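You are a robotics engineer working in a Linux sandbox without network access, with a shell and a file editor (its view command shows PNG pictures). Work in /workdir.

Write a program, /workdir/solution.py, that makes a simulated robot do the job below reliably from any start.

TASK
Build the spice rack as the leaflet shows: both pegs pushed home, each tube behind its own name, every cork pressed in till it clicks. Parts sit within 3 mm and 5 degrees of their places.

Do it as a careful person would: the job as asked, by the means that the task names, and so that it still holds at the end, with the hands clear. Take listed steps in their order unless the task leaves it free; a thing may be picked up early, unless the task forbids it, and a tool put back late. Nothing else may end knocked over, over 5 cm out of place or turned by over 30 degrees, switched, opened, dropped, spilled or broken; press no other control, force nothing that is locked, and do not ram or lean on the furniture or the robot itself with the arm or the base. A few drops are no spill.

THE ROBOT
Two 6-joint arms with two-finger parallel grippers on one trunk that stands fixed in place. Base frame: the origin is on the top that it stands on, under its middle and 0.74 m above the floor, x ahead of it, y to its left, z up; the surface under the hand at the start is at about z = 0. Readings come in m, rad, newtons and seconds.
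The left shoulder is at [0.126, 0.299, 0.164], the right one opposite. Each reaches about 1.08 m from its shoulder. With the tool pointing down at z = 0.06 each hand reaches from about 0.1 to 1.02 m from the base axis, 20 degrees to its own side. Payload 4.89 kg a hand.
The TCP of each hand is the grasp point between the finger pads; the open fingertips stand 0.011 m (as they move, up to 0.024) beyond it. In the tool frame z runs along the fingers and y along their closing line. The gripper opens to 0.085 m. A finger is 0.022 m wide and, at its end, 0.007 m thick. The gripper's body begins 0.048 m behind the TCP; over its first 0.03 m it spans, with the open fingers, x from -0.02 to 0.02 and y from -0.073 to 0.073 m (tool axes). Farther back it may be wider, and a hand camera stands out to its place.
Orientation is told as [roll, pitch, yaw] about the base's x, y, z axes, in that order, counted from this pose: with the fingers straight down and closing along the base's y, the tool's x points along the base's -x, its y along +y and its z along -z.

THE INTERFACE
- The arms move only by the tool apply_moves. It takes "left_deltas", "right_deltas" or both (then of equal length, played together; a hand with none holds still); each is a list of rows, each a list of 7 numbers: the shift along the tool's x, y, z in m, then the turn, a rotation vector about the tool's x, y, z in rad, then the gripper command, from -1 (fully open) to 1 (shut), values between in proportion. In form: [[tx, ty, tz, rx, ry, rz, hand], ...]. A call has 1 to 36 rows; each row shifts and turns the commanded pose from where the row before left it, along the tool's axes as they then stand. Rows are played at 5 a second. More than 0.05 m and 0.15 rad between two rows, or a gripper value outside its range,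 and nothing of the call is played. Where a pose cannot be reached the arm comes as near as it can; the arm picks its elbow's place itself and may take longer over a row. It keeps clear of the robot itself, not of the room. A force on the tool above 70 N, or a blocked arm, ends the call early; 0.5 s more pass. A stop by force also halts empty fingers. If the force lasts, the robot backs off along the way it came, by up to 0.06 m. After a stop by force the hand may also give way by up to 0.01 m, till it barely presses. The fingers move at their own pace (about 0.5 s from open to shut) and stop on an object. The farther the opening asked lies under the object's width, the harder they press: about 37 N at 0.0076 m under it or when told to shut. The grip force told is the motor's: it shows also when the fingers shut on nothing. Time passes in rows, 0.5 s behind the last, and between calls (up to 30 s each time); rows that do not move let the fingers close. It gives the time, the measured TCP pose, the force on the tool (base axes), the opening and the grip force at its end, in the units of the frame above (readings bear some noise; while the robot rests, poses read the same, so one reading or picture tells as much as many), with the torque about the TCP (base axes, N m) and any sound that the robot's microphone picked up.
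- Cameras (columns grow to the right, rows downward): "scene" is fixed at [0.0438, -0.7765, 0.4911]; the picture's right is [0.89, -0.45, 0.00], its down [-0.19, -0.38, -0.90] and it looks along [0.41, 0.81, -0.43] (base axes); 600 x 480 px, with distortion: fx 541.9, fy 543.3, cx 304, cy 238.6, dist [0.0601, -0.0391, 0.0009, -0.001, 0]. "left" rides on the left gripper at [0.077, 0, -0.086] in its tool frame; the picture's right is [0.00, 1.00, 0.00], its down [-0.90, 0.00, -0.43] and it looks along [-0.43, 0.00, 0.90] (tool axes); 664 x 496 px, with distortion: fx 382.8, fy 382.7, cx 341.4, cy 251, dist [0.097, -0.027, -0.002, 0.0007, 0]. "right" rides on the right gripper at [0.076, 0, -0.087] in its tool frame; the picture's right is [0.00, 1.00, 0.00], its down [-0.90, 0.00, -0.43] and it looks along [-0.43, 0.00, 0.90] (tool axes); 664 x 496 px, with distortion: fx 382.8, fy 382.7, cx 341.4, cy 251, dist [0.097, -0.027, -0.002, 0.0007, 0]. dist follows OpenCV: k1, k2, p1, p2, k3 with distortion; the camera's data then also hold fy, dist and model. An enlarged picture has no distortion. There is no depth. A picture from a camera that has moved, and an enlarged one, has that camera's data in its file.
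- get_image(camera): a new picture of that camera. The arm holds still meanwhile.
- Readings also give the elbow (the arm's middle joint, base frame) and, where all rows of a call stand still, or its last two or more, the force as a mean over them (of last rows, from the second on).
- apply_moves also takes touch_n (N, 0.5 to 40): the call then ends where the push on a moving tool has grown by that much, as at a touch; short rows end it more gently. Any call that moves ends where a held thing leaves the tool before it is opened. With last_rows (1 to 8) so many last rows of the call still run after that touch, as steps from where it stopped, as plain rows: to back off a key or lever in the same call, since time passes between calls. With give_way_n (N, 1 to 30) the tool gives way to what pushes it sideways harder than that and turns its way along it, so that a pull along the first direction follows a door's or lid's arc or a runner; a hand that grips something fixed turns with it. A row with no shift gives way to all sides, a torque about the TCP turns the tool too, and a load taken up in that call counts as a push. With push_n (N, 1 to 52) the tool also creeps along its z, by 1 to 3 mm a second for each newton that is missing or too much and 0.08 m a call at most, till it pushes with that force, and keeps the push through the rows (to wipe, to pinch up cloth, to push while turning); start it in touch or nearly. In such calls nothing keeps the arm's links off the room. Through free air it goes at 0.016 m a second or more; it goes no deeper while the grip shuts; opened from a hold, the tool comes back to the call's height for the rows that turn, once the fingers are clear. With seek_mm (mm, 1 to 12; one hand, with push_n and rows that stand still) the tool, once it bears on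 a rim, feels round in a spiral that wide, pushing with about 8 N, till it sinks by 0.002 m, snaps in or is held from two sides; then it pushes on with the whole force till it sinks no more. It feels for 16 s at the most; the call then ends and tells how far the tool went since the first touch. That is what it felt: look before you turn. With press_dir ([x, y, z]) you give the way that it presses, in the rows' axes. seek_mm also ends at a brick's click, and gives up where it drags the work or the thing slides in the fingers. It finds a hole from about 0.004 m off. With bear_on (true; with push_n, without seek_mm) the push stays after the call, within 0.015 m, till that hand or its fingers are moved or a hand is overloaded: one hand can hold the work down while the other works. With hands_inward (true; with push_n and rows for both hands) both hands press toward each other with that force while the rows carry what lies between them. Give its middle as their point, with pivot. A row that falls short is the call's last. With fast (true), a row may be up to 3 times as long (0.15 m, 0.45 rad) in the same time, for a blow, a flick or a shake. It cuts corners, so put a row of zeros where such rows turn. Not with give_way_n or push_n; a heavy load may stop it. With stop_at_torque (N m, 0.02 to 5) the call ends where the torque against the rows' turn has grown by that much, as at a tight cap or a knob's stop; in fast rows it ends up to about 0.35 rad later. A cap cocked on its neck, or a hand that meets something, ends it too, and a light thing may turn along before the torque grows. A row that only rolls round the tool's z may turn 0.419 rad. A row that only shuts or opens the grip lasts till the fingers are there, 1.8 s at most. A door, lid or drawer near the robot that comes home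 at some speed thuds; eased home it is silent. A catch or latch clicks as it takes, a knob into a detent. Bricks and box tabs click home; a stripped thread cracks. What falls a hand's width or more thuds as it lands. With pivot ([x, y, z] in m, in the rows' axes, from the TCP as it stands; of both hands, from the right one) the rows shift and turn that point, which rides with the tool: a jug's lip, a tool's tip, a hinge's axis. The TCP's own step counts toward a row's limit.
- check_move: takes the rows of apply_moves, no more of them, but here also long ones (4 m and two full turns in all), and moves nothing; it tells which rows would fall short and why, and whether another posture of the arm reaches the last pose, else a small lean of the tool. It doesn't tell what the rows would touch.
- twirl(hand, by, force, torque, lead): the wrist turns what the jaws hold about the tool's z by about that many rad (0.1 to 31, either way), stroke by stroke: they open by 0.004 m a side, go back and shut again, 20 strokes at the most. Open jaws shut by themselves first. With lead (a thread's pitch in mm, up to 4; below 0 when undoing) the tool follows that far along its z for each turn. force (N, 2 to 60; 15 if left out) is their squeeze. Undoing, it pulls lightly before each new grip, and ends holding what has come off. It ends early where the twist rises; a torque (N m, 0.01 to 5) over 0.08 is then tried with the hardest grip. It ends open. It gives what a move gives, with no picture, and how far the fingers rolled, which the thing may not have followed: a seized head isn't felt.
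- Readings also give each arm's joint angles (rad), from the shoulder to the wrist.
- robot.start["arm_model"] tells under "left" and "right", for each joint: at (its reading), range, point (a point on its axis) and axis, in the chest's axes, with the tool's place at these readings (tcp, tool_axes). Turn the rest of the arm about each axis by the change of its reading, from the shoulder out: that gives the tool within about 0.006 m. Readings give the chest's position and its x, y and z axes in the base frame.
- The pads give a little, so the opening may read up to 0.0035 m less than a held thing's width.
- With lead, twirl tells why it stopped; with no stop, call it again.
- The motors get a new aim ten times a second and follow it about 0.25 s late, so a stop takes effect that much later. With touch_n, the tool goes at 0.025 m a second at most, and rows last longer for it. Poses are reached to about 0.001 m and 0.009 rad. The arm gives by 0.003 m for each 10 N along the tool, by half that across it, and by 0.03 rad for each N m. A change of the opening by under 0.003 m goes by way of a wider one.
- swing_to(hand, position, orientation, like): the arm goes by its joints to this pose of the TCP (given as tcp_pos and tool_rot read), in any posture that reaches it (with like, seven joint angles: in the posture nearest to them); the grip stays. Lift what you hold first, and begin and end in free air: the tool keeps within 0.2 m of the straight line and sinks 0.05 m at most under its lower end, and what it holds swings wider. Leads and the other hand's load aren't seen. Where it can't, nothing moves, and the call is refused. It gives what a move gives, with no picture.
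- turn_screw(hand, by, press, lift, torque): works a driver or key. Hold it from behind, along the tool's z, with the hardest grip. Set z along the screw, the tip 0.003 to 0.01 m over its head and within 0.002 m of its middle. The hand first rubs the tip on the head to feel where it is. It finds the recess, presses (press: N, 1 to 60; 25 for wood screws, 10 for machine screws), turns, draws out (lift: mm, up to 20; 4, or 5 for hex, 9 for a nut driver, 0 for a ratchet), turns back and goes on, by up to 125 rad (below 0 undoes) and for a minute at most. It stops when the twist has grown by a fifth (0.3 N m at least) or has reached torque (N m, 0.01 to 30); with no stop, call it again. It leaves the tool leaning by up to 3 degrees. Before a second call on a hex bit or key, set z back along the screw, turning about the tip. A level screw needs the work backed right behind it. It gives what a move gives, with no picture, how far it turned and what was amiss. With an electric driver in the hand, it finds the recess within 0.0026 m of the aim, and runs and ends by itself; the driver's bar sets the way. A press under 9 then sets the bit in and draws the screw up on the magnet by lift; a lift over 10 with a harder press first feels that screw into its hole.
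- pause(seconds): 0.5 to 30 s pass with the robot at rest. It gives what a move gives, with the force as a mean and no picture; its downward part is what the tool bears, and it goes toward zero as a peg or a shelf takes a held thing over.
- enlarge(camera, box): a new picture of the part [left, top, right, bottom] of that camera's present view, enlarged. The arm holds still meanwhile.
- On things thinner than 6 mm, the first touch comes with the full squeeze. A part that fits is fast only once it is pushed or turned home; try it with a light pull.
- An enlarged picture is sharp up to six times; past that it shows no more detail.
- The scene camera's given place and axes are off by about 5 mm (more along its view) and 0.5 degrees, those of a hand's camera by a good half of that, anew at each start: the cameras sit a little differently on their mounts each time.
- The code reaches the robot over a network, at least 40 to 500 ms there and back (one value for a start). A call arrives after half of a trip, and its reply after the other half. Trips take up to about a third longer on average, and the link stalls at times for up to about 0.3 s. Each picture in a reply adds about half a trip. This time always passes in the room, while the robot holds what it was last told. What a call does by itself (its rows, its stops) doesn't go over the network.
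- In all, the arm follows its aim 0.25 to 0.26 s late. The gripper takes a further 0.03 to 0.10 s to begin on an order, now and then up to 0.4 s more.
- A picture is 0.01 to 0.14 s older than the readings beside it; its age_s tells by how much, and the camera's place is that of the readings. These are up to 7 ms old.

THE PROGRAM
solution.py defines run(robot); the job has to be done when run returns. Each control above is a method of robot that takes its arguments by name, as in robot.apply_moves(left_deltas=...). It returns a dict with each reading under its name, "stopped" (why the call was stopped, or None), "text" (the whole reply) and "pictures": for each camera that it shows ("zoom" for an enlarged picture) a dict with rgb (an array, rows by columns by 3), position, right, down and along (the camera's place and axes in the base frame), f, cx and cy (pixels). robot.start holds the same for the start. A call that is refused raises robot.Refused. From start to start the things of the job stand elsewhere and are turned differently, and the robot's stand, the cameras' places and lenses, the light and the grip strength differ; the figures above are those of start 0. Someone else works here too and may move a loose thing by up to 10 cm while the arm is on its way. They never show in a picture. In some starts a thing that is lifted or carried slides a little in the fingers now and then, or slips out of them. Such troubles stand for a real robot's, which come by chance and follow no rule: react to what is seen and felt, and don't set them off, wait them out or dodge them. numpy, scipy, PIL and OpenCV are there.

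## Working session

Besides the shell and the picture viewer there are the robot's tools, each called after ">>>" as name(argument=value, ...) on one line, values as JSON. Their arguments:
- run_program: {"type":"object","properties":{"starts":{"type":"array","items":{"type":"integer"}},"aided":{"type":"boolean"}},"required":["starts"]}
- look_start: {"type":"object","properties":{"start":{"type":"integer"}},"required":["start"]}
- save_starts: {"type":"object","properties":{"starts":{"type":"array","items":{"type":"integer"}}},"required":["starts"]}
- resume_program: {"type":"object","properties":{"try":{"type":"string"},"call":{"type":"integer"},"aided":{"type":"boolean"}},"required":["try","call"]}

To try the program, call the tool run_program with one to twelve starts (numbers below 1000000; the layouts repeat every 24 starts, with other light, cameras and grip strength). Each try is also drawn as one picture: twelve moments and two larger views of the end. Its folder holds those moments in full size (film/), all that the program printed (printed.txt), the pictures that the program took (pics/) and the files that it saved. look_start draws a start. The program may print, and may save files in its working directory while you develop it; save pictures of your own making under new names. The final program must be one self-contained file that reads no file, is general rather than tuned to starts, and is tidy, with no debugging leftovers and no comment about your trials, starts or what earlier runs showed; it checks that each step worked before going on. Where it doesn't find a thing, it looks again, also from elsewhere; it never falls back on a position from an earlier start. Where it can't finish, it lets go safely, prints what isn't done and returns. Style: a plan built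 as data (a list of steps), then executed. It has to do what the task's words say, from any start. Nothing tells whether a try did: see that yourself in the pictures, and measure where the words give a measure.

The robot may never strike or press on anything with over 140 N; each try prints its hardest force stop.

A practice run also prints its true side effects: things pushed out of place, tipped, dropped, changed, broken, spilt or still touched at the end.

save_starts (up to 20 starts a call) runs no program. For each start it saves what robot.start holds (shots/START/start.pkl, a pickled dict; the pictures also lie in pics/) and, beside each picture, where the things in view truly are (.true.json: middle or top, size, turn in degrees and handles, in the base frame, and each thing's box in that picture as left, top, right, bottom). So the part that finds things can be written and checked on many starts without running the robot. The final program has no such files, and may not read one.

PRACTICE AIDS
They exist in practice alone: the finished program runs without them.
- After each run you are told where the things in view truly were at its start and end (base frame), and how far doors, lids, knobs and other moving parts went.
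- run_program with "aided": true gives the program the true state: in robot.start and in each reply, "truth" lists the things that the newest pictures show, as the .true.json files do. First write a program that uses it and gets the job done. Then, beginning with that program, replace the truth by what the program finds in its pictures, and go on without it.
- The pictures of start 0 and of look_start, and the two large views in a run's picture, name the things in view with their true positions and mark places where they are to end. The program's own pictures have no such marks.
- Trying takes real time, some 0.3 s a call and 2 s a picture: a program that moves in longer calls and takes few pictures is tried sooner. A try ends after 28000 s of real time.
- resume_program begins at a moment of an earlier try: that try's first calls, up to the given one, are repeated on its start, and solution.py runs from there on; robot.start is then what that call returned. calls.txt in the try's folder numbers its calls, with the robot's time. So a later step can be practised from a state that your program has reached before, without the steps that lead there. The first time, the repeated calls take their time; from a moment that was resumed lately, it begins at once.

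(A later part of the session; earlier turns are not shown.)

```bash
cd /workdir; cat src/a_geom.py src/b_world.py
```

```text
"""Builds the spice rack of the leaflet with two arms and their hand cameras.

The table is surveyed, the hand cameras are calibrated on the plinth, and then the steps of
PLAN are carried out. Each step measures its part anew, plans its moves against a model of
the table, and is checked by touch and by sight before the next one begins.
Lengths are in metres; a pose is a 4 x 4 matrix in the base frame.
"""
import re
from collections import Counter
from contextlib import suppress
from dataclasses import dataclass, field, replace
from functools import cache, cached_property
from itertools import product

import cv2
import numpy as np
from scipy.ndimage import gaussian_filter1d
from scipy.optimize import linear_sum_assignment
from scipy.spatial.distance import cdist
from scipy.spatial.transform import Rotation

MM = 0.001
HANDS = ("right", "left")


class Trouble(Exception):
    """A step did not go as meant; it may be tried again."""


class NoWay(Trouble):
    """An arm has no way to a pose, and has not moved."""


# ---------------------------------------------------------------- poses

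def pose(position=(0, 0, 0), rotation=None):
    T = np.eye(4)
    T[:3, 3] = position
    if rotation is not None:
        T[:3, :3] = rotation
    return T


def turn(vector):
    return Rotation.from_rotvec(vector).as_matrix()


def flat(x=0.0, y=0.0, z=0.0, yaw=0.0):
    return pose((x, y, z), turn((0, 0, yaw)))


def nudged(T, step):
    """T shifted by step[:3] and turned about its own origin by step[3:], in base axes."""
    return pose(T[:3, 3] + step[:3], turn(step[3:]) @ T[:3, :3])


def shifted(T, shift):
    return pose(T[:3, 3] + shift, T[:3, :3])


def raised(T, height):
    return shifted(T, (0, 0, height))


def difference(A, B):
    """The step that nudges pose B into pose A."""
    return np.r_[A[:3, 3] - B[:3, 3], Rotation.from_matrix(A[:3, :3] @ B[:3, :3].T).as_rotvec()]


def place(T, points):
    return np.asarray(points) @ T[:3, :3].T + T[:3, 3]


def heading(T):
    return np.arctan2(T[1, 0], T[0, 0])


def norm(v):
    return np.linalg.norm(v, axis=-1)


inv = np.linalg.inv
UP = np.array([0.0, 0.0, 1.0])
DOWN = pose(rotation=np.diag([-1.0, 1.0, -1.0]))


# ---------------------------------------------------------------- the robot's own shape

SHOULDER = np.array([0.06, -0.42, 0.164])
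MIRROR = {"right": np.ones(3), "left": np.array([1.0, -1.0, 1.0])}
JOINT_LOW = np.array([-2.9, -1.6, 0.3, -1.1, 0.5, -2.98])
JOINT_HIGH = np.array([2.9, 1.9, 2.8, 4.7, 2.65, 2.98])
PARKED = np.array([1.4, -0.15, 0.6, 0.45, np.pi / 2, 1.4])
OPEN = 0.085


def forward(hand, q):
    """Tool poses for rows of joint angles, and the links as (from, to, radius, spheres)."""
    q1, q2, q3, q4, q5, q6 = np.atleast_2d(q).T[:, :, None]
    out = np.hstack([np.cos(q1), np.sin(q1), 0 * q1])
    side = np.cross(UP, out)
    upper = np.sin(q2) * out + np.cos(q2) * UP
    fore = np.sin(q2 + q3) * out + np.cos(q2 + q3) * UP
    wrist = np.cos(q2 + q3 - q4) * out - np.sin(q2 + q3 - q4) * UP
    z = np.cross(side, wrist) * np.sin(q5) + side * np.cos(q5)
    x = -wrist * np.cos(q6) - np.cross(z, wrist) * np.sin(q6)
    base = SHOULDER + 0 * out
    elbow = base + 0.425 * upper + 0.007 * side
    first = elbow + 0.392 * fore
    second = first + 0.127 * side
    third = second + 0.1 * wrist
    links = [(base + 0.038 * side, base + 0.158 * side, 0.062, 4),
             (base + 0.138 * side + 0.05 * upper, base + 0.138 * side + 0.4 * upper, 0.052, 9),
             (elbow + 0.02 * side, elbow + 0.14 * side, 0.056, 4),
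             (elbow + 0.04 * fore, first, 0.041, 10),
             (first - 0.02 * side, second, 0.042, 5),
             (second + 0.04 * wrist, third + 0.01 * wrist, 0.042, 3),
             (third - 0.02 * z, third + 0.06 * z, 0.042, 3)]
    m = MIRROR[hand]
    T = np.tile(np.eye(4), (len(q1), 1, 1))
    T[:, :3, :3] = np.stack([x, np.cross(z, x), z], axis=2) * m * m[:, None]
    T[:, :3, 3] = (third + 0.242 * z) * m
    return T, [(a * m, b * m, radius, count) for a, b, radius, count in links]


def inverse(hand, poses):
    """Joint angles, elbow up, for tool poses; a row is NaN where the arm does not reach."""
    T, m = np.reshape(poses, (-1, 4, 4)), MIRROR[hand]
    x, z = T[:, :3, 0] * m, T[:, :3, 2] * m
    d = T[:, :3, 3] * m - 0.242 * z - SHOULDER
    with np.errstate(invalid="ignore"):
        q1 = np.arctan2(d[:, 1], d[:, 0]) - np.arcsin(0.134 / np.hypot(d[:, 0], d[:, 1]))
        out = np.stack([np.cos(q1), np.sin(q1), 0 * q1], axis=1)
        pitch = np.arctan2(-(z * out).sum(1), -z[:, 2])
        wrist = np.cos(pitch)[:, None] * out - np.sin(pitch)[:, None] * UP
        d = d - 0.1 * wrist
        far, high = (d * out).sum(1), d[:, 2]
        q3 = np.arccos((far ** 2 + high ** 2 - 0.425 ** 2 - 0.392 ** 2) / (2 * 0.425 * 0.392))
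        q2 = np.arctan2(far, high) - np.arctan2(0.392 * np.sin(q3), 0.425 + 0.392 * np.cos(q3))
        q5 = np.arccos((z * np.cross(UP, out)).sum(1))
    q6 = np.arctan2(-(x * np.cross(z, wrist)).sum(1), -(x * wrist).sum(1))
    return np.stack([q1, q2, q3, q2 + q3 - pitch, q5, q6], axis=1)


def fingertip(gap):
    """How far the fingertips stand beyond the TCP at this opening."""
    return 0.024 - 0.0572 * (1 - np.sqrt(1 - ((gap / 2 - 0.005) / 0.0572) ** 2))


def gripper_spheres(gap):
    """Rows of x, y, z and radius in the tool frame: body, camera and fingers."""
    half, tip = gap / 2 / MM, fingertip(gap) / MM
    balls = [(0, 0, -150, 42), (0, 0, -120, 43), (0, 0, -88, 41), (-38, 0, -100, 24),
             (50, 0, -118, 24), (81, 0, -98, 32)]
    for s in (-1, 1):
        balls += [(0, s * 48, -72, 22), (0, s * (34 + half / 2), -52, 18)]
        for x in (-7, 0, 7):
            balls += [(x, s * (half + 4), tip - back, 4.3) for back in (4, 11, 18, 25)]
        for x in (-6, 6):
            balls += [(x, s * (half + 8), tip - 33, 8), (x, s * (half + 17), tip - 49, 13)]
    return np.array(balls) * MM


def arm_spheres(hand, q, riders):
    """Centres (poses, spheres, 3) and radii of the arm's links, then of what rides on the tool."""
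    T, links = forward(hand, q)
    centres = [np.linspace(a, b, count, axis=1) for a, b, _, count in links]
    radii = [np.full(count, radius) for _, _, radius, count in links]
    centres.append(np.einsum("nij,kj->nki", T[:, :3, :3], riders[:, :3]) + T[:, None, :3, 3])
    return np.concatenate(centres, axis=1), np.concatenate(radii + [riders[:, 3]])


def column(start, end, radius, count):
    return np.c_[np.linspace(start, end, count), np.full(count, radius)]


UPPER_ARM, WRIST = 13, 27  # where, among the spheres, the one ends and the other begins
TRUNK = np.vstack([column((0, 0, 0.08), (-0.13, 0, 0.9), 0.026, 30),
                   column((-0.07, 0, 0.05), (0.02, 0, 0.05), 0.05, 4),
                   column((0, 0, 0.01), (-0.12, 0, 0.93), 0.055, 2)])
FEET = {hand: column((0.06, -0.42 * m[1], 0.02), (0.06, -0.42 * m[1], 0.185), 0.064, 6)
        for hand, m in MIRROR.items()}


# ---------------------------------------------------------------- the things on the table

def solid(centre, half, radius=0.0):
    """An upright box in mm, grown sideways by radius: a cylinder if it has no width."""
    return np.r_[centre, half, radius] * MM


def segment(a, b):
    """Rows of point and direction along a straight edge given in mm."""
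    a, b = np.array(a, float), np.array(b, float)
    length = norm(b - a)
    count = int(np.clip(length / 2.5, 3, 50))
    along = np.tile((b - a) / length, (count, 1))
    return np.c_[(a + along * np.linspace(1.5, length - 1.5, count)[:, None]) * MM, along]


def rectangle(centre, half):
    """The edges of a rectangle whose half size is 0 along one axis."""
    u, v = np.diag(half)[np.nonzero(half)]
    corners = np.array(centre) + [-u - v, u - v, u + v, v - u]
    return np.vstack([segment(corners[i - 1], corners[i]) for i in range(4)])


def circle(centre, radius):
    angle = np.linspace(0, 2 * np.pi, 24, endpoint=False)
    out = np.c_[np.cos(angle), np.sin(angle), 0 * angle]
    return np.c_[(centre + radius * out) * MM, np.cross(UP, out)]


def ring(z, radius, up=0):
    """Rows of point and normal round a cylinder, or on a face that looks up (1) or down (-1)."""
    rows = circle((0, 0, z), radius)
    return np.c_[rows[:, :3], np.cross(rows[:, 3:], UP) * (up == 0) + up * UP]


POCKETS = np.arange(-120, 121, 40)
ROW, ENDS = 10.5, (-158, 158)
PATCHES = [((x, -14.5, 24), (17.2, 6.5, 0)) for x in POCKETS]
LABEL_RIMS = [(z, 12.6) for z in (23, 59.2, 97.7, 108.2)]
SOLIDS = {
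    "plinth": [solid((0, 0, 12), (180, 42.5, 12))],
    "rail": [solid((0, 0, 7), (180, 22, 7))],
    "upright": [solid((0, 0, 7), (9, 15, 7)), solid((0, 0, 40), (9, 22, 26)),
                solid((0, 0, 81.5), (9, 12, 15.5)), solid((0, 0, 99), (6.35, 9.25, 2))],
    "peg": [solid((0, -20, 0), (7.9, 11.8, 7.7)), solid((0, 9.9, 0), (4, 18.1, 4))],
    "tube": [solid((0, 0, 66.5), (0, 0, 63), 12.5)],
    "cork": [solid((0, 0, 18.5), (0, 0, 6.5), 12.85), solid((0, 0, 7.5), (0, 0, 4.5), 9.5),
             solid((0, 0, 1.5), (0, 0, 1.5), 8)],
    "holder": [solid((0, 0, 14), (104.5, 52, 14))],
    "block": [solid((0, 0, 11), (65, 35, 11))],
    "leaflet": [solid((0, 150, -0.5), (210, 150, 0.5))],
}
MARKS = {
    "plinth": [rectangle(*patch) for patch in PATCHES] + [circle((x, ROW, 24), 13.25) for x in POCKETS],
    "rail": [circle((x, 0, 14), 13.45) for x in POCKETS] + [rectangle((x, 0, 14), (9.6, 12.5, 0)) for x in ENDS],
    "upright": [rectangle((0, y, 84.5), (4.5, 0, 4.5)) for y in (-12, 12)],
    "peg": [rectangle((0, 32, 0), (2, 0, 2))] + [segment((4 * x, 28, 4), (2 * x, 32, 2)) for x in (-1, 1)],
    "tube": [circle((0, 0, z), r) for z, r in ((3.5, 12.4), *LABEL_RIMS, (129.8, 11.8))],
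    "cork": [circle((0, 0, z), r) for z, r in ((0, 7.8), (12, 12.85), (25, 12.7))],
    "block": [rectangle((x, 0, 22), (10, 16, 0)) for x in (-35, 35)],
}
ROUND = ("tube", "cork")  # their rims are rounded, and are given as marks
CORK_SKIN = np.vstack([ring(-0.1, 4, -1), ring(6, 9.6), ring(18.5, 13), ring(25.1, 8, 1), ring(25.1, 3, 1)])
LABEL_SKIN = np.vstack([ring(z, 12.6) for z in (28, 54, 101, 104)])
LOAD_SPHERES = {
    "rail": np.vstack([column((-168, y, 7), (168, y, 7), 14, 18) for y in (-11, 11)]) * MM,
    "upright": np.vstack([column((0, y, 10), (0, y, 60), 14, 4) for y in (-11, 11)]) * MM,
    "peg": column((0, -24, 0), (0, 26, 0), 10, 5) * MM,
    "tube": column((0, 0, 10), (0, 0, 100), 14, 7) * MM,
    "cork": column((0, 0, 10), (0, 0, 16), 14, 2) * MM,
}


@dataclass(eq=False)
class Thing:
    kind: str
    T: np.ndarray
    name: str = ""
    built: bool = False
    failures: Counter = field(default_factory=Counter)  # by hand
    close_ups: list = field(default_factory=list)  # views of it as it lies now
    way_out: np.ndarray = field(default_factory=lambda: 0.03 * UP)  # the shift that takes it off its place

    @property
    def points(self):
        return place(self.T, fixed_edges(self.kind)[:, :3])

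    @property
    def middle(self):
        points = fixed_edges(self.kind)[:, :3]
        return place(self.T, (points.min(axis=0) + points.max(axis=0)) / 2)


@cache
def fixed_edges(kind):
    """The edges of a kind's solids, but for those where two solids join, and its marks."""
    rows = list(MARKS.get(kind, []))
    for s in [] if kind in ROUND else SOLIDS[kind]:
        centre, half = s[:3] / MM, s[3:6] / MM
        ends = [centre - half * UP, centre + half * UP]
        corners = half * [(1, 1, 0), (1, -1, 0), (-1, 1, 0), (-1, -1, 0)]
        edges = np.vstack([rectangle(end, half * [1, 1, 0]) for end in ends]
                          + [segment(ends[0] + c, ends[1] + c) for c in corners if half[2] > 2])
        rows.append(edges[distance_from([o for o in SOLIDS[kind] if o is not s], edges[:, :3]) > 0.1 * MM])
    return np.vstack(rows)


def outline(kind, eye):
    """Rows of point and direction along all edges of a kind, as seen from eye in its frame."""
    rows = [fixed_edges(kind)]
    for _, _, z, _, _, half, radius in np.array(SOLIDS[kind]) / MM:
        if 0 < radius < norm(eye[:2]) / MM:
            for side in (-1, 1):
                angle = np.arctan2(eye[1], eye[0]) + side * np.arccos(radius * MM / norm(eye[:2]))
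                x, y = radius * np.cos(angle), radius * np.sin(angle)
                rows.append(segment((x, y, z - half), (x, y, z + half)))
    return np.vstack(rows)


def distance_from(solids, points):
    nearest = np.full(points.shape[:-1], 1.0)
    for s in solids:
        d = np.abs(points - s[:3]) - s[3:6]
        aside = np.hypot(np.maximum(d[..., 0], 0), np.maximum(d[..., 1], 0)) - s[6]
        nearest = np.minimum(nearest, np.hypot(np.maximum(aside, 0), np.maximum(d[..., 2], 0)))
    return nearest


def distance_to(things, points):
    """Distance from each point to the nearest of the things."""
    nearest = np.full(points.shape[:-1], 1.0)
    for thing in things:
        local = (points - thing.T[:3, 3]) @ thing.T[:3, :3]
        nearest = np.minimum(nearest, distance_from(SOLIDS[thing.kind], local))
    return nearest


def sphere_gaps(centres, radii, others):
    d = cdist(centres.reshape(-1, 3), others[:, :3]) - others[:, 3]
    return d.min(axis=1).reshape(centres.shape[:-1]) - radii


WALL_MARGIN = np.array([0.05, 0.01])  # a window frame and sill stand out of the front wall


class Table:
    """What is known to stand on the table, and how much room it leaves an arm."""

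    def __init__(self):
        self.things, self.forgotten = [], []
        self.last_seen = None  # where a thing that is missed now was last
        self.low, self.high = np.array([0.02, -0.6]), np.array([0.74, 0.59])

    def all(self, kind):
        return [t for t in self.things if t.kind == kind]

    def named(self, name):
        return next((t for t in self.things if t.name == name), None)

    def parts_for(self, step):
        """The part that has the step's name, or else one that lies on the rack, or else any nameless one."""
        parts = self.all(step.kind)
        free = [t for t in parts if not t.name]
        return [t for t in parts if t.name == step.name] or [t for t in free if t.middle[2] > 0.1] or free

    @property
    def anchor(self):
        """The part of the rack by which its place is best measured."""
        return self.named("rail") or self.named("plinth")

    def move_rack(self, part, T):
        """Moves all that is built as one body, so that this part of it comes to pose T."""
        change = T @ inv(part.T)
        for thing in self.things:
            if thing.built:
                thing.T = change @ thing.T

    def forget(self, thing):
        self.things.remove(thing)
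        self.forgotten.append(thing)
        self.last_seen = thing.middle

    def doubts(self, thing):
        """How often a thing of this kind was taken to be at this place, and then missed."""
        return sum(t.kind == thing.kind and norm(t.middle - thing.middle) < 0.015 for t in self.forgotten)

    def room(self, hand, q, riders, other_arm, ignore=()):
        """Per pose and sphere: the distance to the things, and the room to spare to the robot."""
        lawful = ((q > JOINT_LOW) & (q < JOINT_HIGH)).all(axis=1)
        centres, radii = arm_spheres(hand, np.where(lawful[:, None], q, PARKED), riders)
        things = distance_to([t for t in self.things if t not in ignore], centres)
        walls = (self.high - WALL_MARGIN - centres[..., :2]).min(axis=2)
        things = np.minimum(np.minimum(things, walls), centres[..., 2]) - radii
        robot = np.minimum(sphere_gaps(centres, radii, TRUNK) - 0.005,
                           sphere_gaps(centres, radii, other_arm) - 0.024)
        own = norm(centres[:, WRIST:, None] - centres[:, None, :UPPER_ARM]) - radii[:UPPER_ARM]
        own = np.minimum(own.min(axis=2), sphere_gaps(centres[:, WRIST:], 0, FEET[hand]))
        robot[:, WRIST:] = np.minimum(robot[:, WRIST:], own - radii[WRIST:] - 0.028)
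        robot[~lawful] = -1.0
        return things, robot
```

```bash
cd /workdir; cat src/f_cell.py
```

```text
# ---------------------------------------------------------------- carrying the plan out

STOCK = {"leaflet": 1, "rail": 1, "block": 1, "holder": 1, "tube": 7, "upright": 2, "peg": 2, "cork": 7}
SURVEY = {  # where each camera stands, half a metre up, and the point of the table that it looks at
    "left": [((0.47, 0.36), (0.52, 0.42)), ((0.28, 0.28), (0.3, 0.36)),
             ((0.48, 0.08), (0.54, 0.06)), ((0.22, 0.05), (0.2, 0.0))],
    "right": [((0.24, -0.16), (0.22, -0.32)), ((0.49, -0.22), (0.54, -0.38)),
              ((0.47, -0.08), (0.48, -0.14)), ((0.3, -0.02), (0.3, 0.02))],
}
ATTEMPTS = 9


def well_seen(thing, views, around):
    return sum(len(visible_edges(thing, view, around)[0]) for view in views) > 0.4 * len(fixed_edges(thing.kind))


def leaning(distance, angle):
    """The freedom of a part that stands in a socket."""
    return np.diag([0, 0, 0, angle, angle, 0])[3:5].tolist() + np.diag([distance] * 2 + [0] * 4)[:2].tolist()


def held_freedom(tool, T):
    """How a thing at pose T may be off in the fingers of the tool, if it has not slid."""
    x, y, z = tool[:3, :3].T
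    lever = T[:3, 3] - place(tool, (0, 0, 0.015))
    shifts = [np.r_[shift, 0, 0, 0] for shift in (0.003 * x, 0.0025 * y)]
    return np.array(shifts + [np.r_[np.cross(axis, lever), axis] for axis in (0.01 * x, 0.015 * y, 0.01 * z)])


class Cell:
    """The robot at its table."""

    def __init__(self, robot):
        self.robot, self.reply = robot, robot.start
        self.table, self.dice = Table(), np.random.default_rng(0)
        self.arms = [Arm(self, hand) for hand in HANDS]
        self.busy = self.arms[0]  # the arm that works on the present step
        self.colours = None  # of the plinth's patches, in the order of its pockets
        self.clicked = False

    def call(self, control, **arguments):
        try:
            reply = getattr(self.robot, control)(**arguments)
        except self.robot.Refused as refusal:
            raise NoWay(str(refusal)) from refusal
        self.clicked |= "snap" in reply["text"]
        if control == "apply_moves":
            self.reply = reply
        return reply

    # ---- finding things

    def survey(self, again=0):
        """Views of the whole table; each further survey takes them from other sides."""
        views = []
        for arm in self.arms[::-1]:
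            for eye, target in SURVEY[arm.hand]:
                shift = self.dice.uniform(-0.06, 0.06, 3) * (again > 0)
                with suppress(Trouble):
                    views.append(arm.look_from(np.r_[eye, 0.5] + shift, np.r_[target, 0], 0.9 * np.sin(2 * again)))
        return views

    def circle_over(self, arm, point, height, yaws):
        views = []
        for yaw in yaws:
            out = np.array([np.cos(yaw), np.sin(yaw), 0])
            centre = np.array([*point[:2], 0])
            with suppress(Trouble):
                views.append(arm.look_from(centre - 0.06 * out + height * UP, centre + 0.03 * out, yaw))
        return views

    def set_up(self):
        """Finds the plinth, calibrates both cameras on it, and then finds all else."""
        table = self.table
        for arm in self.arms:
            arm.glide(raised(arm.T, 0.42 - arm.T[2, 3]))
        for again in range(3):
            views = self.survey(again)
            own = {arm: [view for view in views if view.arm is arm] for arm in self.arms}
            found = [(support(plinth, own[arm], []), plinth) for arm in self.arms
                     for plinth in search("plinth", 1, own[arm], [], table)]
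            if not found:
                continue
            plinth = max(found, key=lambda pair: pair[0])[1]
            for arm, side in zip(self.arms, (0.6, -0.6)):
                own[arm] += self.circle_over(arm, plinth.middle, 0.33, side + np.array([-1.9, -0.6, 0.6, 1.9]))
            if all(calibrate(arm, plinth, [v for v in own[arm] if well_seen(plinth, [v], [])]) for arm in self.arms):
                break
        else:
            raise Trouble("the plinth was not found")
        views = sum(own.values(), [])
        plinth.name, plinth.built = "plinth", True
        table.things = [plinth] + search("leaflet", 1, views, [plinth], table)
        table.high = np.array([border(views, table.things, 0, 0.66, 0.9) or table.high[0],
                               border(views, table.things, 1, 0.52, 0.9) or table.high[1]])
        table.low[1] = border(views, table.things, 1, -0.44, -0.8) or table.low[1]
        self.colours = patch_colours(plinth, views, table.things)
        self.take_stock(views)

    def take_stock(self, views):
        """Drops from the model what the views show to be gone, and seeks all that is missing."""
        table = self.table
        for thing in [t for t in table.things if not t.built and well_seen(t, views, table.things)]:
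            if fit(thing, views, lying_freedom(thing, 0.004), table.things) < FOUND:
                table.forget(thing)
        if well_seen(table.anchor, views, table.things) and not self.follow_rack(views):
            for plinth in search("plinth", 1, views, [t for t in table.things if not t.built], table):
                table.move_rack(table.named("plinth"), plinth.T)
        for kind, count in STOCK.items():
            missing = count - len(table.all(kind))
            if missing and kind == "tube":
                self.find_tubes(views)
            elif missing:
                table.things += search(kind, missing, views, table.things, table)
        table.last_seen = None

    def find_tubes(self, views):
        """Adds the missing tubes, each named after the patch on the plinth that has its colour."""
        table = self.table
        wanted = [n for n in range(7) if table.named(f"tube {n + 1}") is None]
        tubes = [tube for holder in table.all("holder") for tube in tubes_in(holder, views, table.things)]
        if len(tubes) < len(wanted):
            tubes += search("tube", len(wanted) - len(tubes) + 1, views, table.things + tubes, table)
        if not tubes:
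            return
        colours = [colour(tube, LABEL_SKIN, views, table.things + tubes) for tube in tubes]
        unlike = cdist(colours, self.colours[wanted], "sqeuclidean")
        for i, j in zip(*linear_sum_assignment(unlike + 0.1 * np.arange(len(tubes))[:, None])):
            if unlike[i, j] < 0.5:
                tubes[i].name = f"tube {wanted[j] + 1}"
                table.things.append(tubes[i])

    def follow_rack(self, views):
        """Measures where the rack stands now; tells whether it was found."""
        anchor = self.table.anchor
        before = anchor.T
        found = fit(anchor, views, sliding(0.006, 0.025), self.table.things) > FOUND
        now, anchor.T = anchor.T, before
        if found:
            self.table.move_rack(anchor, now)
        return found

    def stands_out(self, step, views):
        """How far the step's part is seen to stand out of its seat, or None if it is not in it."""
        self.follow_rack(views)
        seat, others = seat_of(step, self.table), [t for t in self.table.things if t.name != step.name]
        freedom = np.array([np.r_[0.004 * seat.out, 0, 0, 0], *leaning(0.001, 0.02)])
        guesses = [Thing(step.kind, shifted(seat.T, out * MM * seat.out))
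                   for out in range(0, HANDLING[step.kind].caught + 4, 7)]
        scores = [fit(guess, views, freedom, others) for guess in guesses]
        return difference(guesses[np.argmax(scores)].T, seat.T)[:3] @ seat.out if max(scores) > FOUND else None

    def fallen_in(self, step, views):
        """A missing part that has fallen onto the step's seat, or into it, as a list of one or none."""
        table = self.table
        if step.kind == "cork":
            score, cork = cork_on(table.named(step.onto), views, table.things)
            if score - 0.06 * table.doubts(cork) > (FOUND + SURE) / 2:
                return [cork]
        part = Thing(step.kind, seat_of(step, table).T, step.name, built=True)
        likely = table.named(step.name) is None and table.doubts(part) < 2
        return [part] if likely and self.stands_out(step, views) is not None else []

    def seek(self, step):
        """Looks again, first near by and then all over, till a part for the step is known."""
        table = self.table
        for again in range(4):
            if table.last_seen is not None:
                views = self.circle_over(self.arms[int(table.last_seen[1] > 0)], table.last_seen, 0.45, (-1.2, 0, 1.2))
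            elif table.parts_for(step):
                return
            else:
                views = self.survey(again + 1)
            self.take_stock(views)
            if len(table.all(step.kind)) < STOCK[step.kind]:
                table.things += self.fallen_in(step, views)
        if not table.parts_for(step):
            raise LookupError(f"no part for {step.name} was found")

    # ---- taking and putting

    def reach_for(self, step):
        """Brings a hand before a part; returns the grasp, and where it has to be set down first, if at all."""
        for _ in range(12):
            parts, seat = self.table.parts_for(step), seat_of(step, self.table)
            grasp, spot = best_way(self.arms, self.table, parts, seat)
            if grasp is None:
                self.draw_out(parts[self.dice.integers(len(parts))])
                raise Trouble(f"the {step.kind} could not be gripped where it lay, and was drawn out")
            arm, tool = grasp.arm, grasp.thing.T @ inv(grasp.hold)
            grasp.thing.failures[arm.hand] += 0.7
            arm.other.park()
            self.busy, arm.gap = arm, grasp.opening
            with suppress(NoWay):
                arm.travel(backed(tool, STAND_OFF), then=taking(tool))
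                return grasp, spot
        raise Trouble(f"no {step.kind} can be reached")

    def draw_out(self, thing):
        """Draws a thing along the table with shut fingertips, away from what hems it in."""
        arm, tool, way = best_drag(self.arms, self.table, thing)
        arm.other.park()
        self.busy, arm.gap = arm, 0
        arm.travel(backed(tool, STAND_OFF), then=[tool, shifted(tool, way)])
        self.table.forget(thing)
        arm.feel(backed(tool, 0.012))
        if arm.feel(backed(tool, -0.006), 2, pace=1.5 * MM):
            arm.play(straight(arm.T, shifted(arm.T, way), 16), push_n=3, press_dir=(-UP @ arm.T[:3, :3]).tolist())
        arm.feel(backed(arm.T, 0.01))

    def measure_part(self, thing, view):
        """Measures from close by where a loose part is and, if there is any doubt, which way up."""
        things, thing.close_ups = self.table.things, [view, *thing.close_ups]
        seen = fit(thing, [view], lying_freedom(thing, 0.008), things)
        if seen < SURE:
            better, T = best_resting(thing, thing.close_ups, things)
            if better > max(FOUND, support(thing, thing.close_ups, things) + 0.06):
                thing.T = T
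                raise Trouble(f"the {thing.kind} lies another way than it seemed")
        if seen < FOUND:
            self.table.forget(thing)
            raise Trouble(f"the {thing.kind} is not where it was")

    def pick(self, grasp):
        arm, thing, table = grasp.arm, grasp.thing, self.table
        for _ in range(3):
            before = thing.T
            self.measure_part(thing, arm.look())
            tool = thing.T @ inv(grasp.hold)
            if norm(difference(thing.T, before) * [1, 1, 1, 0.05, 0.05, 0.05]) < 5 * MM:
                break
            arm.travel(backed(tool, STAND_OFF), then=taking(tool))
        if np.isinf(arm.crowding([[tool, backed(tool, STAND_OFF / 2)]], arm.riders(), [thing])):
            raise Trouble(f"no room to grip the {thing.kind} that way")
        arm.glide(backed(tool, STAND_OFF - 5 * MM))
        if arm.feel(tool):
            table.forget(thing)
            raise Trouble(f"the fingers met something on their way to the {thing.kind}")
        arm.grip(0)
        if abs(arm.read("finger_gap") - grasp.width) > 3.5 * MM:
            arm.grip(grasp.opening)
            table.forget(thing)
            raise Trouble(f"the fingers did not shut on the {thing.kind}")
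        off = difference(inv(arm.T) @ thing.T, grasp.hold)
        arm.load, arm.origin, thing.close_ups = thing, thing.T, []
        arm.hold = nudged(grasp.hold, off * [1, 0, 1, 0, 1, 0])  # the fingers centre and square what they grip
        if arm.feel(shifted(arm.T, thing.way_out), 12):
            arm.feel(tool)
            arm.let_go(grasp.opening)
            raise Trouble(f"the {thing.kind} does not come free")
        thing.way_out = 0.03 * UP

    def measure_hold(self, arm, view):
        """Measures how the load sits in the fingers, where it may have slid or swung."""
        load, tool = arm.load, arm.T
        others, T = [t for t in self.table.things if t is not load], tool @ arm.hold
        firm = held_freedom(tool, T)
        slid = np.vstack([np.r_[0.004 * UP, 0, 0, 0], firm])
        swung = slid[[4, 0, 1, 2]] * [[10], [1], [1], [1]]
        guesses, scores = [Thing(load.kind, T)], []
        scores.append(fit(guesses[0], [view], firm, others))
        for slide, (freedom, doubt) in product(np.arange(0, arm.overlap, 0.008), ((slid, 0.06), (swung, 0.14))):
            if max(scores) + doubt < 0.85:
                guesses.append(Thing(load.kind, raised(T, -slide)))
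                scores.append(fit(guesses[-1], [view], freedom, others) - doubt)
        if max(scores) < FOUND - 0.05:
            raise Trouble(f"the {load.kind} is not seen as it should be in the fingers")
        load.T = guesses[np.argmax(scores)].T
        arm.hold = inv(tool) @ load.T

    def measure_seat(self, step, view):
        table = self.table
        if not self.follow_rack([view]):
            table.last_seen = table.anchor.middle
            raise Trouble("the rack is not where it was")
        base = table.named(step.onto)
        before = base.T
        if base.kind == "plinth":
            if fit(base, [view], sliding(0.0015, 0.004), table.things) < FOUND:
                base.T = before
        elif fit(base, [view], np.array(leaning(0.001, 0.03)), table.things) < FOUND - 0.1:
            base.T = before
            raise Trouble(f"{base.name} is not seen in its place")

    def lead_in(self, arm, goal, seat, force, release=0):
        """Brings the tool from above to the goal by way of the entry; returns how far it fell short."""
        start, end = shifted(goal, seat.entry), shifted(goal, (release * MM - force * GIVE) * seat.out)
        if np.isinf(arm.crowding([[start, end]], gripper_spheres(arm.read("finger_gap") + 7 * MM))):
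            raise Trouble(f"no room to put the {arm.load.kind} in that way")
        arm.glide(raised(start, max(0, arm.T[2, 3] - start[2, 3])))
        if not arm.feel(start):
            arm.aim(start)
            arm.feel(end, force, pace=2.5 * MM)
        return difference(arm.T, goal)[:3] @ seat.out

    def set_down(self, arm, T, opening):
        """Puts the load down on the table, or back into the holder, at pose T."""
        spot, tool = resting_place(T), T @ inv(arm.hold)
        if np.isinf(arm.crowding([[tool, backed(tool, STAND_OFF)]], gripper_spheres(opening))):
            raise NoWay(f"no room to put the {arm.load.kind} down there")
        arm.travel(shifted(tool, spot.hovers[0]), then=[tool, backed(tool, STAND_OFF)])
        with suppress(Trouble):
            self.measure_hold(arm, arm.look())
        self.lead_in(arm, T @ inv(arm.hold), spot, force=4)
        arm.let_go(opening).T = T
        arm.glide(backed(arm.T, STAND_OFF))

    def put_in(self, grasp, step):
        """Brings the load into its seat and lets go; tells whether it was felt to be home."""
        arm, thing, table, handling = grasp.arm, grasp.thing, self.table, HANDLING[step.kind]
        for _ in range(3):
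            seat = seat_of(step, table)
            goal = seat.T @ grasp.spin @ inv(arm.hold)
            arm.travel(shifted(goal, seat.hovers[grasp.hover]), then=[shifted(goal, seat.entry), goal])
            view = arm.look()
            self.measure_hold(arm, view)
            self.measure_seat(step, view)
            seat, self.clicked = seat_of(step, table), False
            short = self.lead_in(arm, seat.T @ grasp.spin @ inv(arm.hold), seat, handling.force, handling.release)
            if self.clicked or short < handling.caught * MM:
                arm.let_go(grasp.opening)
                thing.T, thing.name, thing.built = seat.T, step.name, True
                arm.glide(backed(arm.T, STAND_OFF))
                return self.clicked if step.kind == "cork" else short < 1.5 * MM
            print(f"{step.name}: stopped {short / MM:.0f} mm short of its seat")
            arm.feel(shifted(arm.T, max(0, 1.1 * norm(seat.entry) - short) * seat.out), 10)
        table.last_seen = seat.T[:3, 3]
        raise Trouble("it does not go in")

    def push_home(self, step, out):
        """Pushes a part that stands out of its seat with shut fingers; tells whether it got home."""
        thing, seat, reach = self.table.named(step.name), seat_of(step, self.table), max(out, 0) + 6 * MM
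        arm, tool = best_push(self.arms, thing, seat, reach)
        if arm is not self.busy:
            arm.other.park()
        self.busy, arm.gap = arm, 0
        start, force = shifted(tool, reach * seat.out), 1.5 * HANDLING[step.kind].force
        arm.travel(backed(start, STAND_OFF), then=[start, tool])
        if not arm.feel(start):
            arm.feel(shifted(tool, -force * GIVE * seat.out), force, pace=1.5 * MM)
        short = difference(arm.T, tool)[:3] @ seat.out
        arm.glide(shifted(arm.T, 6 * MM * seat.out))
        arm.gap = 0.05
        arm.glide(backed(arm.T, STAND_OFF))
        return short < 2 * MM

    def bring(self, step):
        """Fetches a part for the step and puts it in; tells whether it was felt to be home."""
        for _ in range(3):
            grasp, spot = self.reach_for(step)
            self.pick(grasp)
            if spot is None:
                return self.put_in(grasp, step)
            self.set_down(grasp.arm, spot.T @ grasp.spin, grasp.opening)
        raise Trouble(f"the {step.kind} could not be turned the right way")

    def check(self, step):
        """Looks, from elsewhere too if need be, how far the step's part stands out of its seat."""
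        thing = self.table.named(step.name)
        out = self.stands_out(step, [self.busy.look()])
        if out is None:
            out = self.stands_out(step, self.circle_over(self.busy, thing.middle, 0.36, (-1.2, 0, 1.2)))
        if out is None:
            self.table.forget(thing)
            raise Trouble("it is not in its seat")
        return out

    def build(self, step):
        self.seek(step)
        home = not self.table.parts_for(step)[0].built and self.bring(step)
        seat = seat_of(step, self.table)
        unsure = (2.5 + 2.5 * seat.out[2]) * MM  # from above, a height is seen less exactly
        out = self.check(step)
        for pushes in range(3):
            if home and (out < unsure or pushes == 2):
                return
            if pushes < 2:
                home, out = self.push_home(step, out), self.check(step)
        thing = self.table.named(step.name)
        thing.T, thing.built, thing.way_out = shifted(thing.T, out * seat.out), False, seat.entry
        raise Trouble("it does not go home, and is taken out again")

    def make_safe(self):
        """Puts down what a hand holds, and lifts that hand clear."""
        arm = self.busy
        opening = arm.read("finger_gap") + 8 * MM
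        for T in [arm.origin, *free_places(self.table, arm.load)] if arm.load else []:
            if arm.load:
                with suppress(Trouble):
                    self.set_down(arm, T, opening)
        with suppress(Trouble):
            while arm.load and np.isfinite(arm.crowding([[raised(arm.T, -0.01)]], gripper_spheres(opening))):
                if arm.feel(raised(arm.T, -0.01), 3):
                    break
        if arm.load:
            self.table.forget(arm.let_go(opening))
        with suppress(Trouble):
            arm.glide(raised(arm.T, np.clip(0.22 - arm.T[2, 3], 0, 0.08)))

    def carry_out(self, step):
        """Tries a step anew after each trouble; tells whether it was done."""
        for _ in range(ATTEMPTS):
            try:
                self.build(step)
                return True
            except Trouble as trouble:
                print(f"{step.name}: {trouble}")
                self.make_safe()
        return False


def run(robot):
    cell, left = Cell(robot), list(PLAN)
    try:
        cell.set_up()
        for step in PLAN:
            if cell.carry_out(step):
                left.remove(step)
            elif not any(part.built for part in cell.table.parts_for(step)):
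                break
    except (Trouble, LookupError) as trouble:
        print("Stopped:", trouble)
        cell.make_safe()
    for arm in cell.arms:
        with suppress(Trouble):
            arm.park()
    print("Not done: " + ", ".join(step.name for step in left) if left else "The rack is built.")
```

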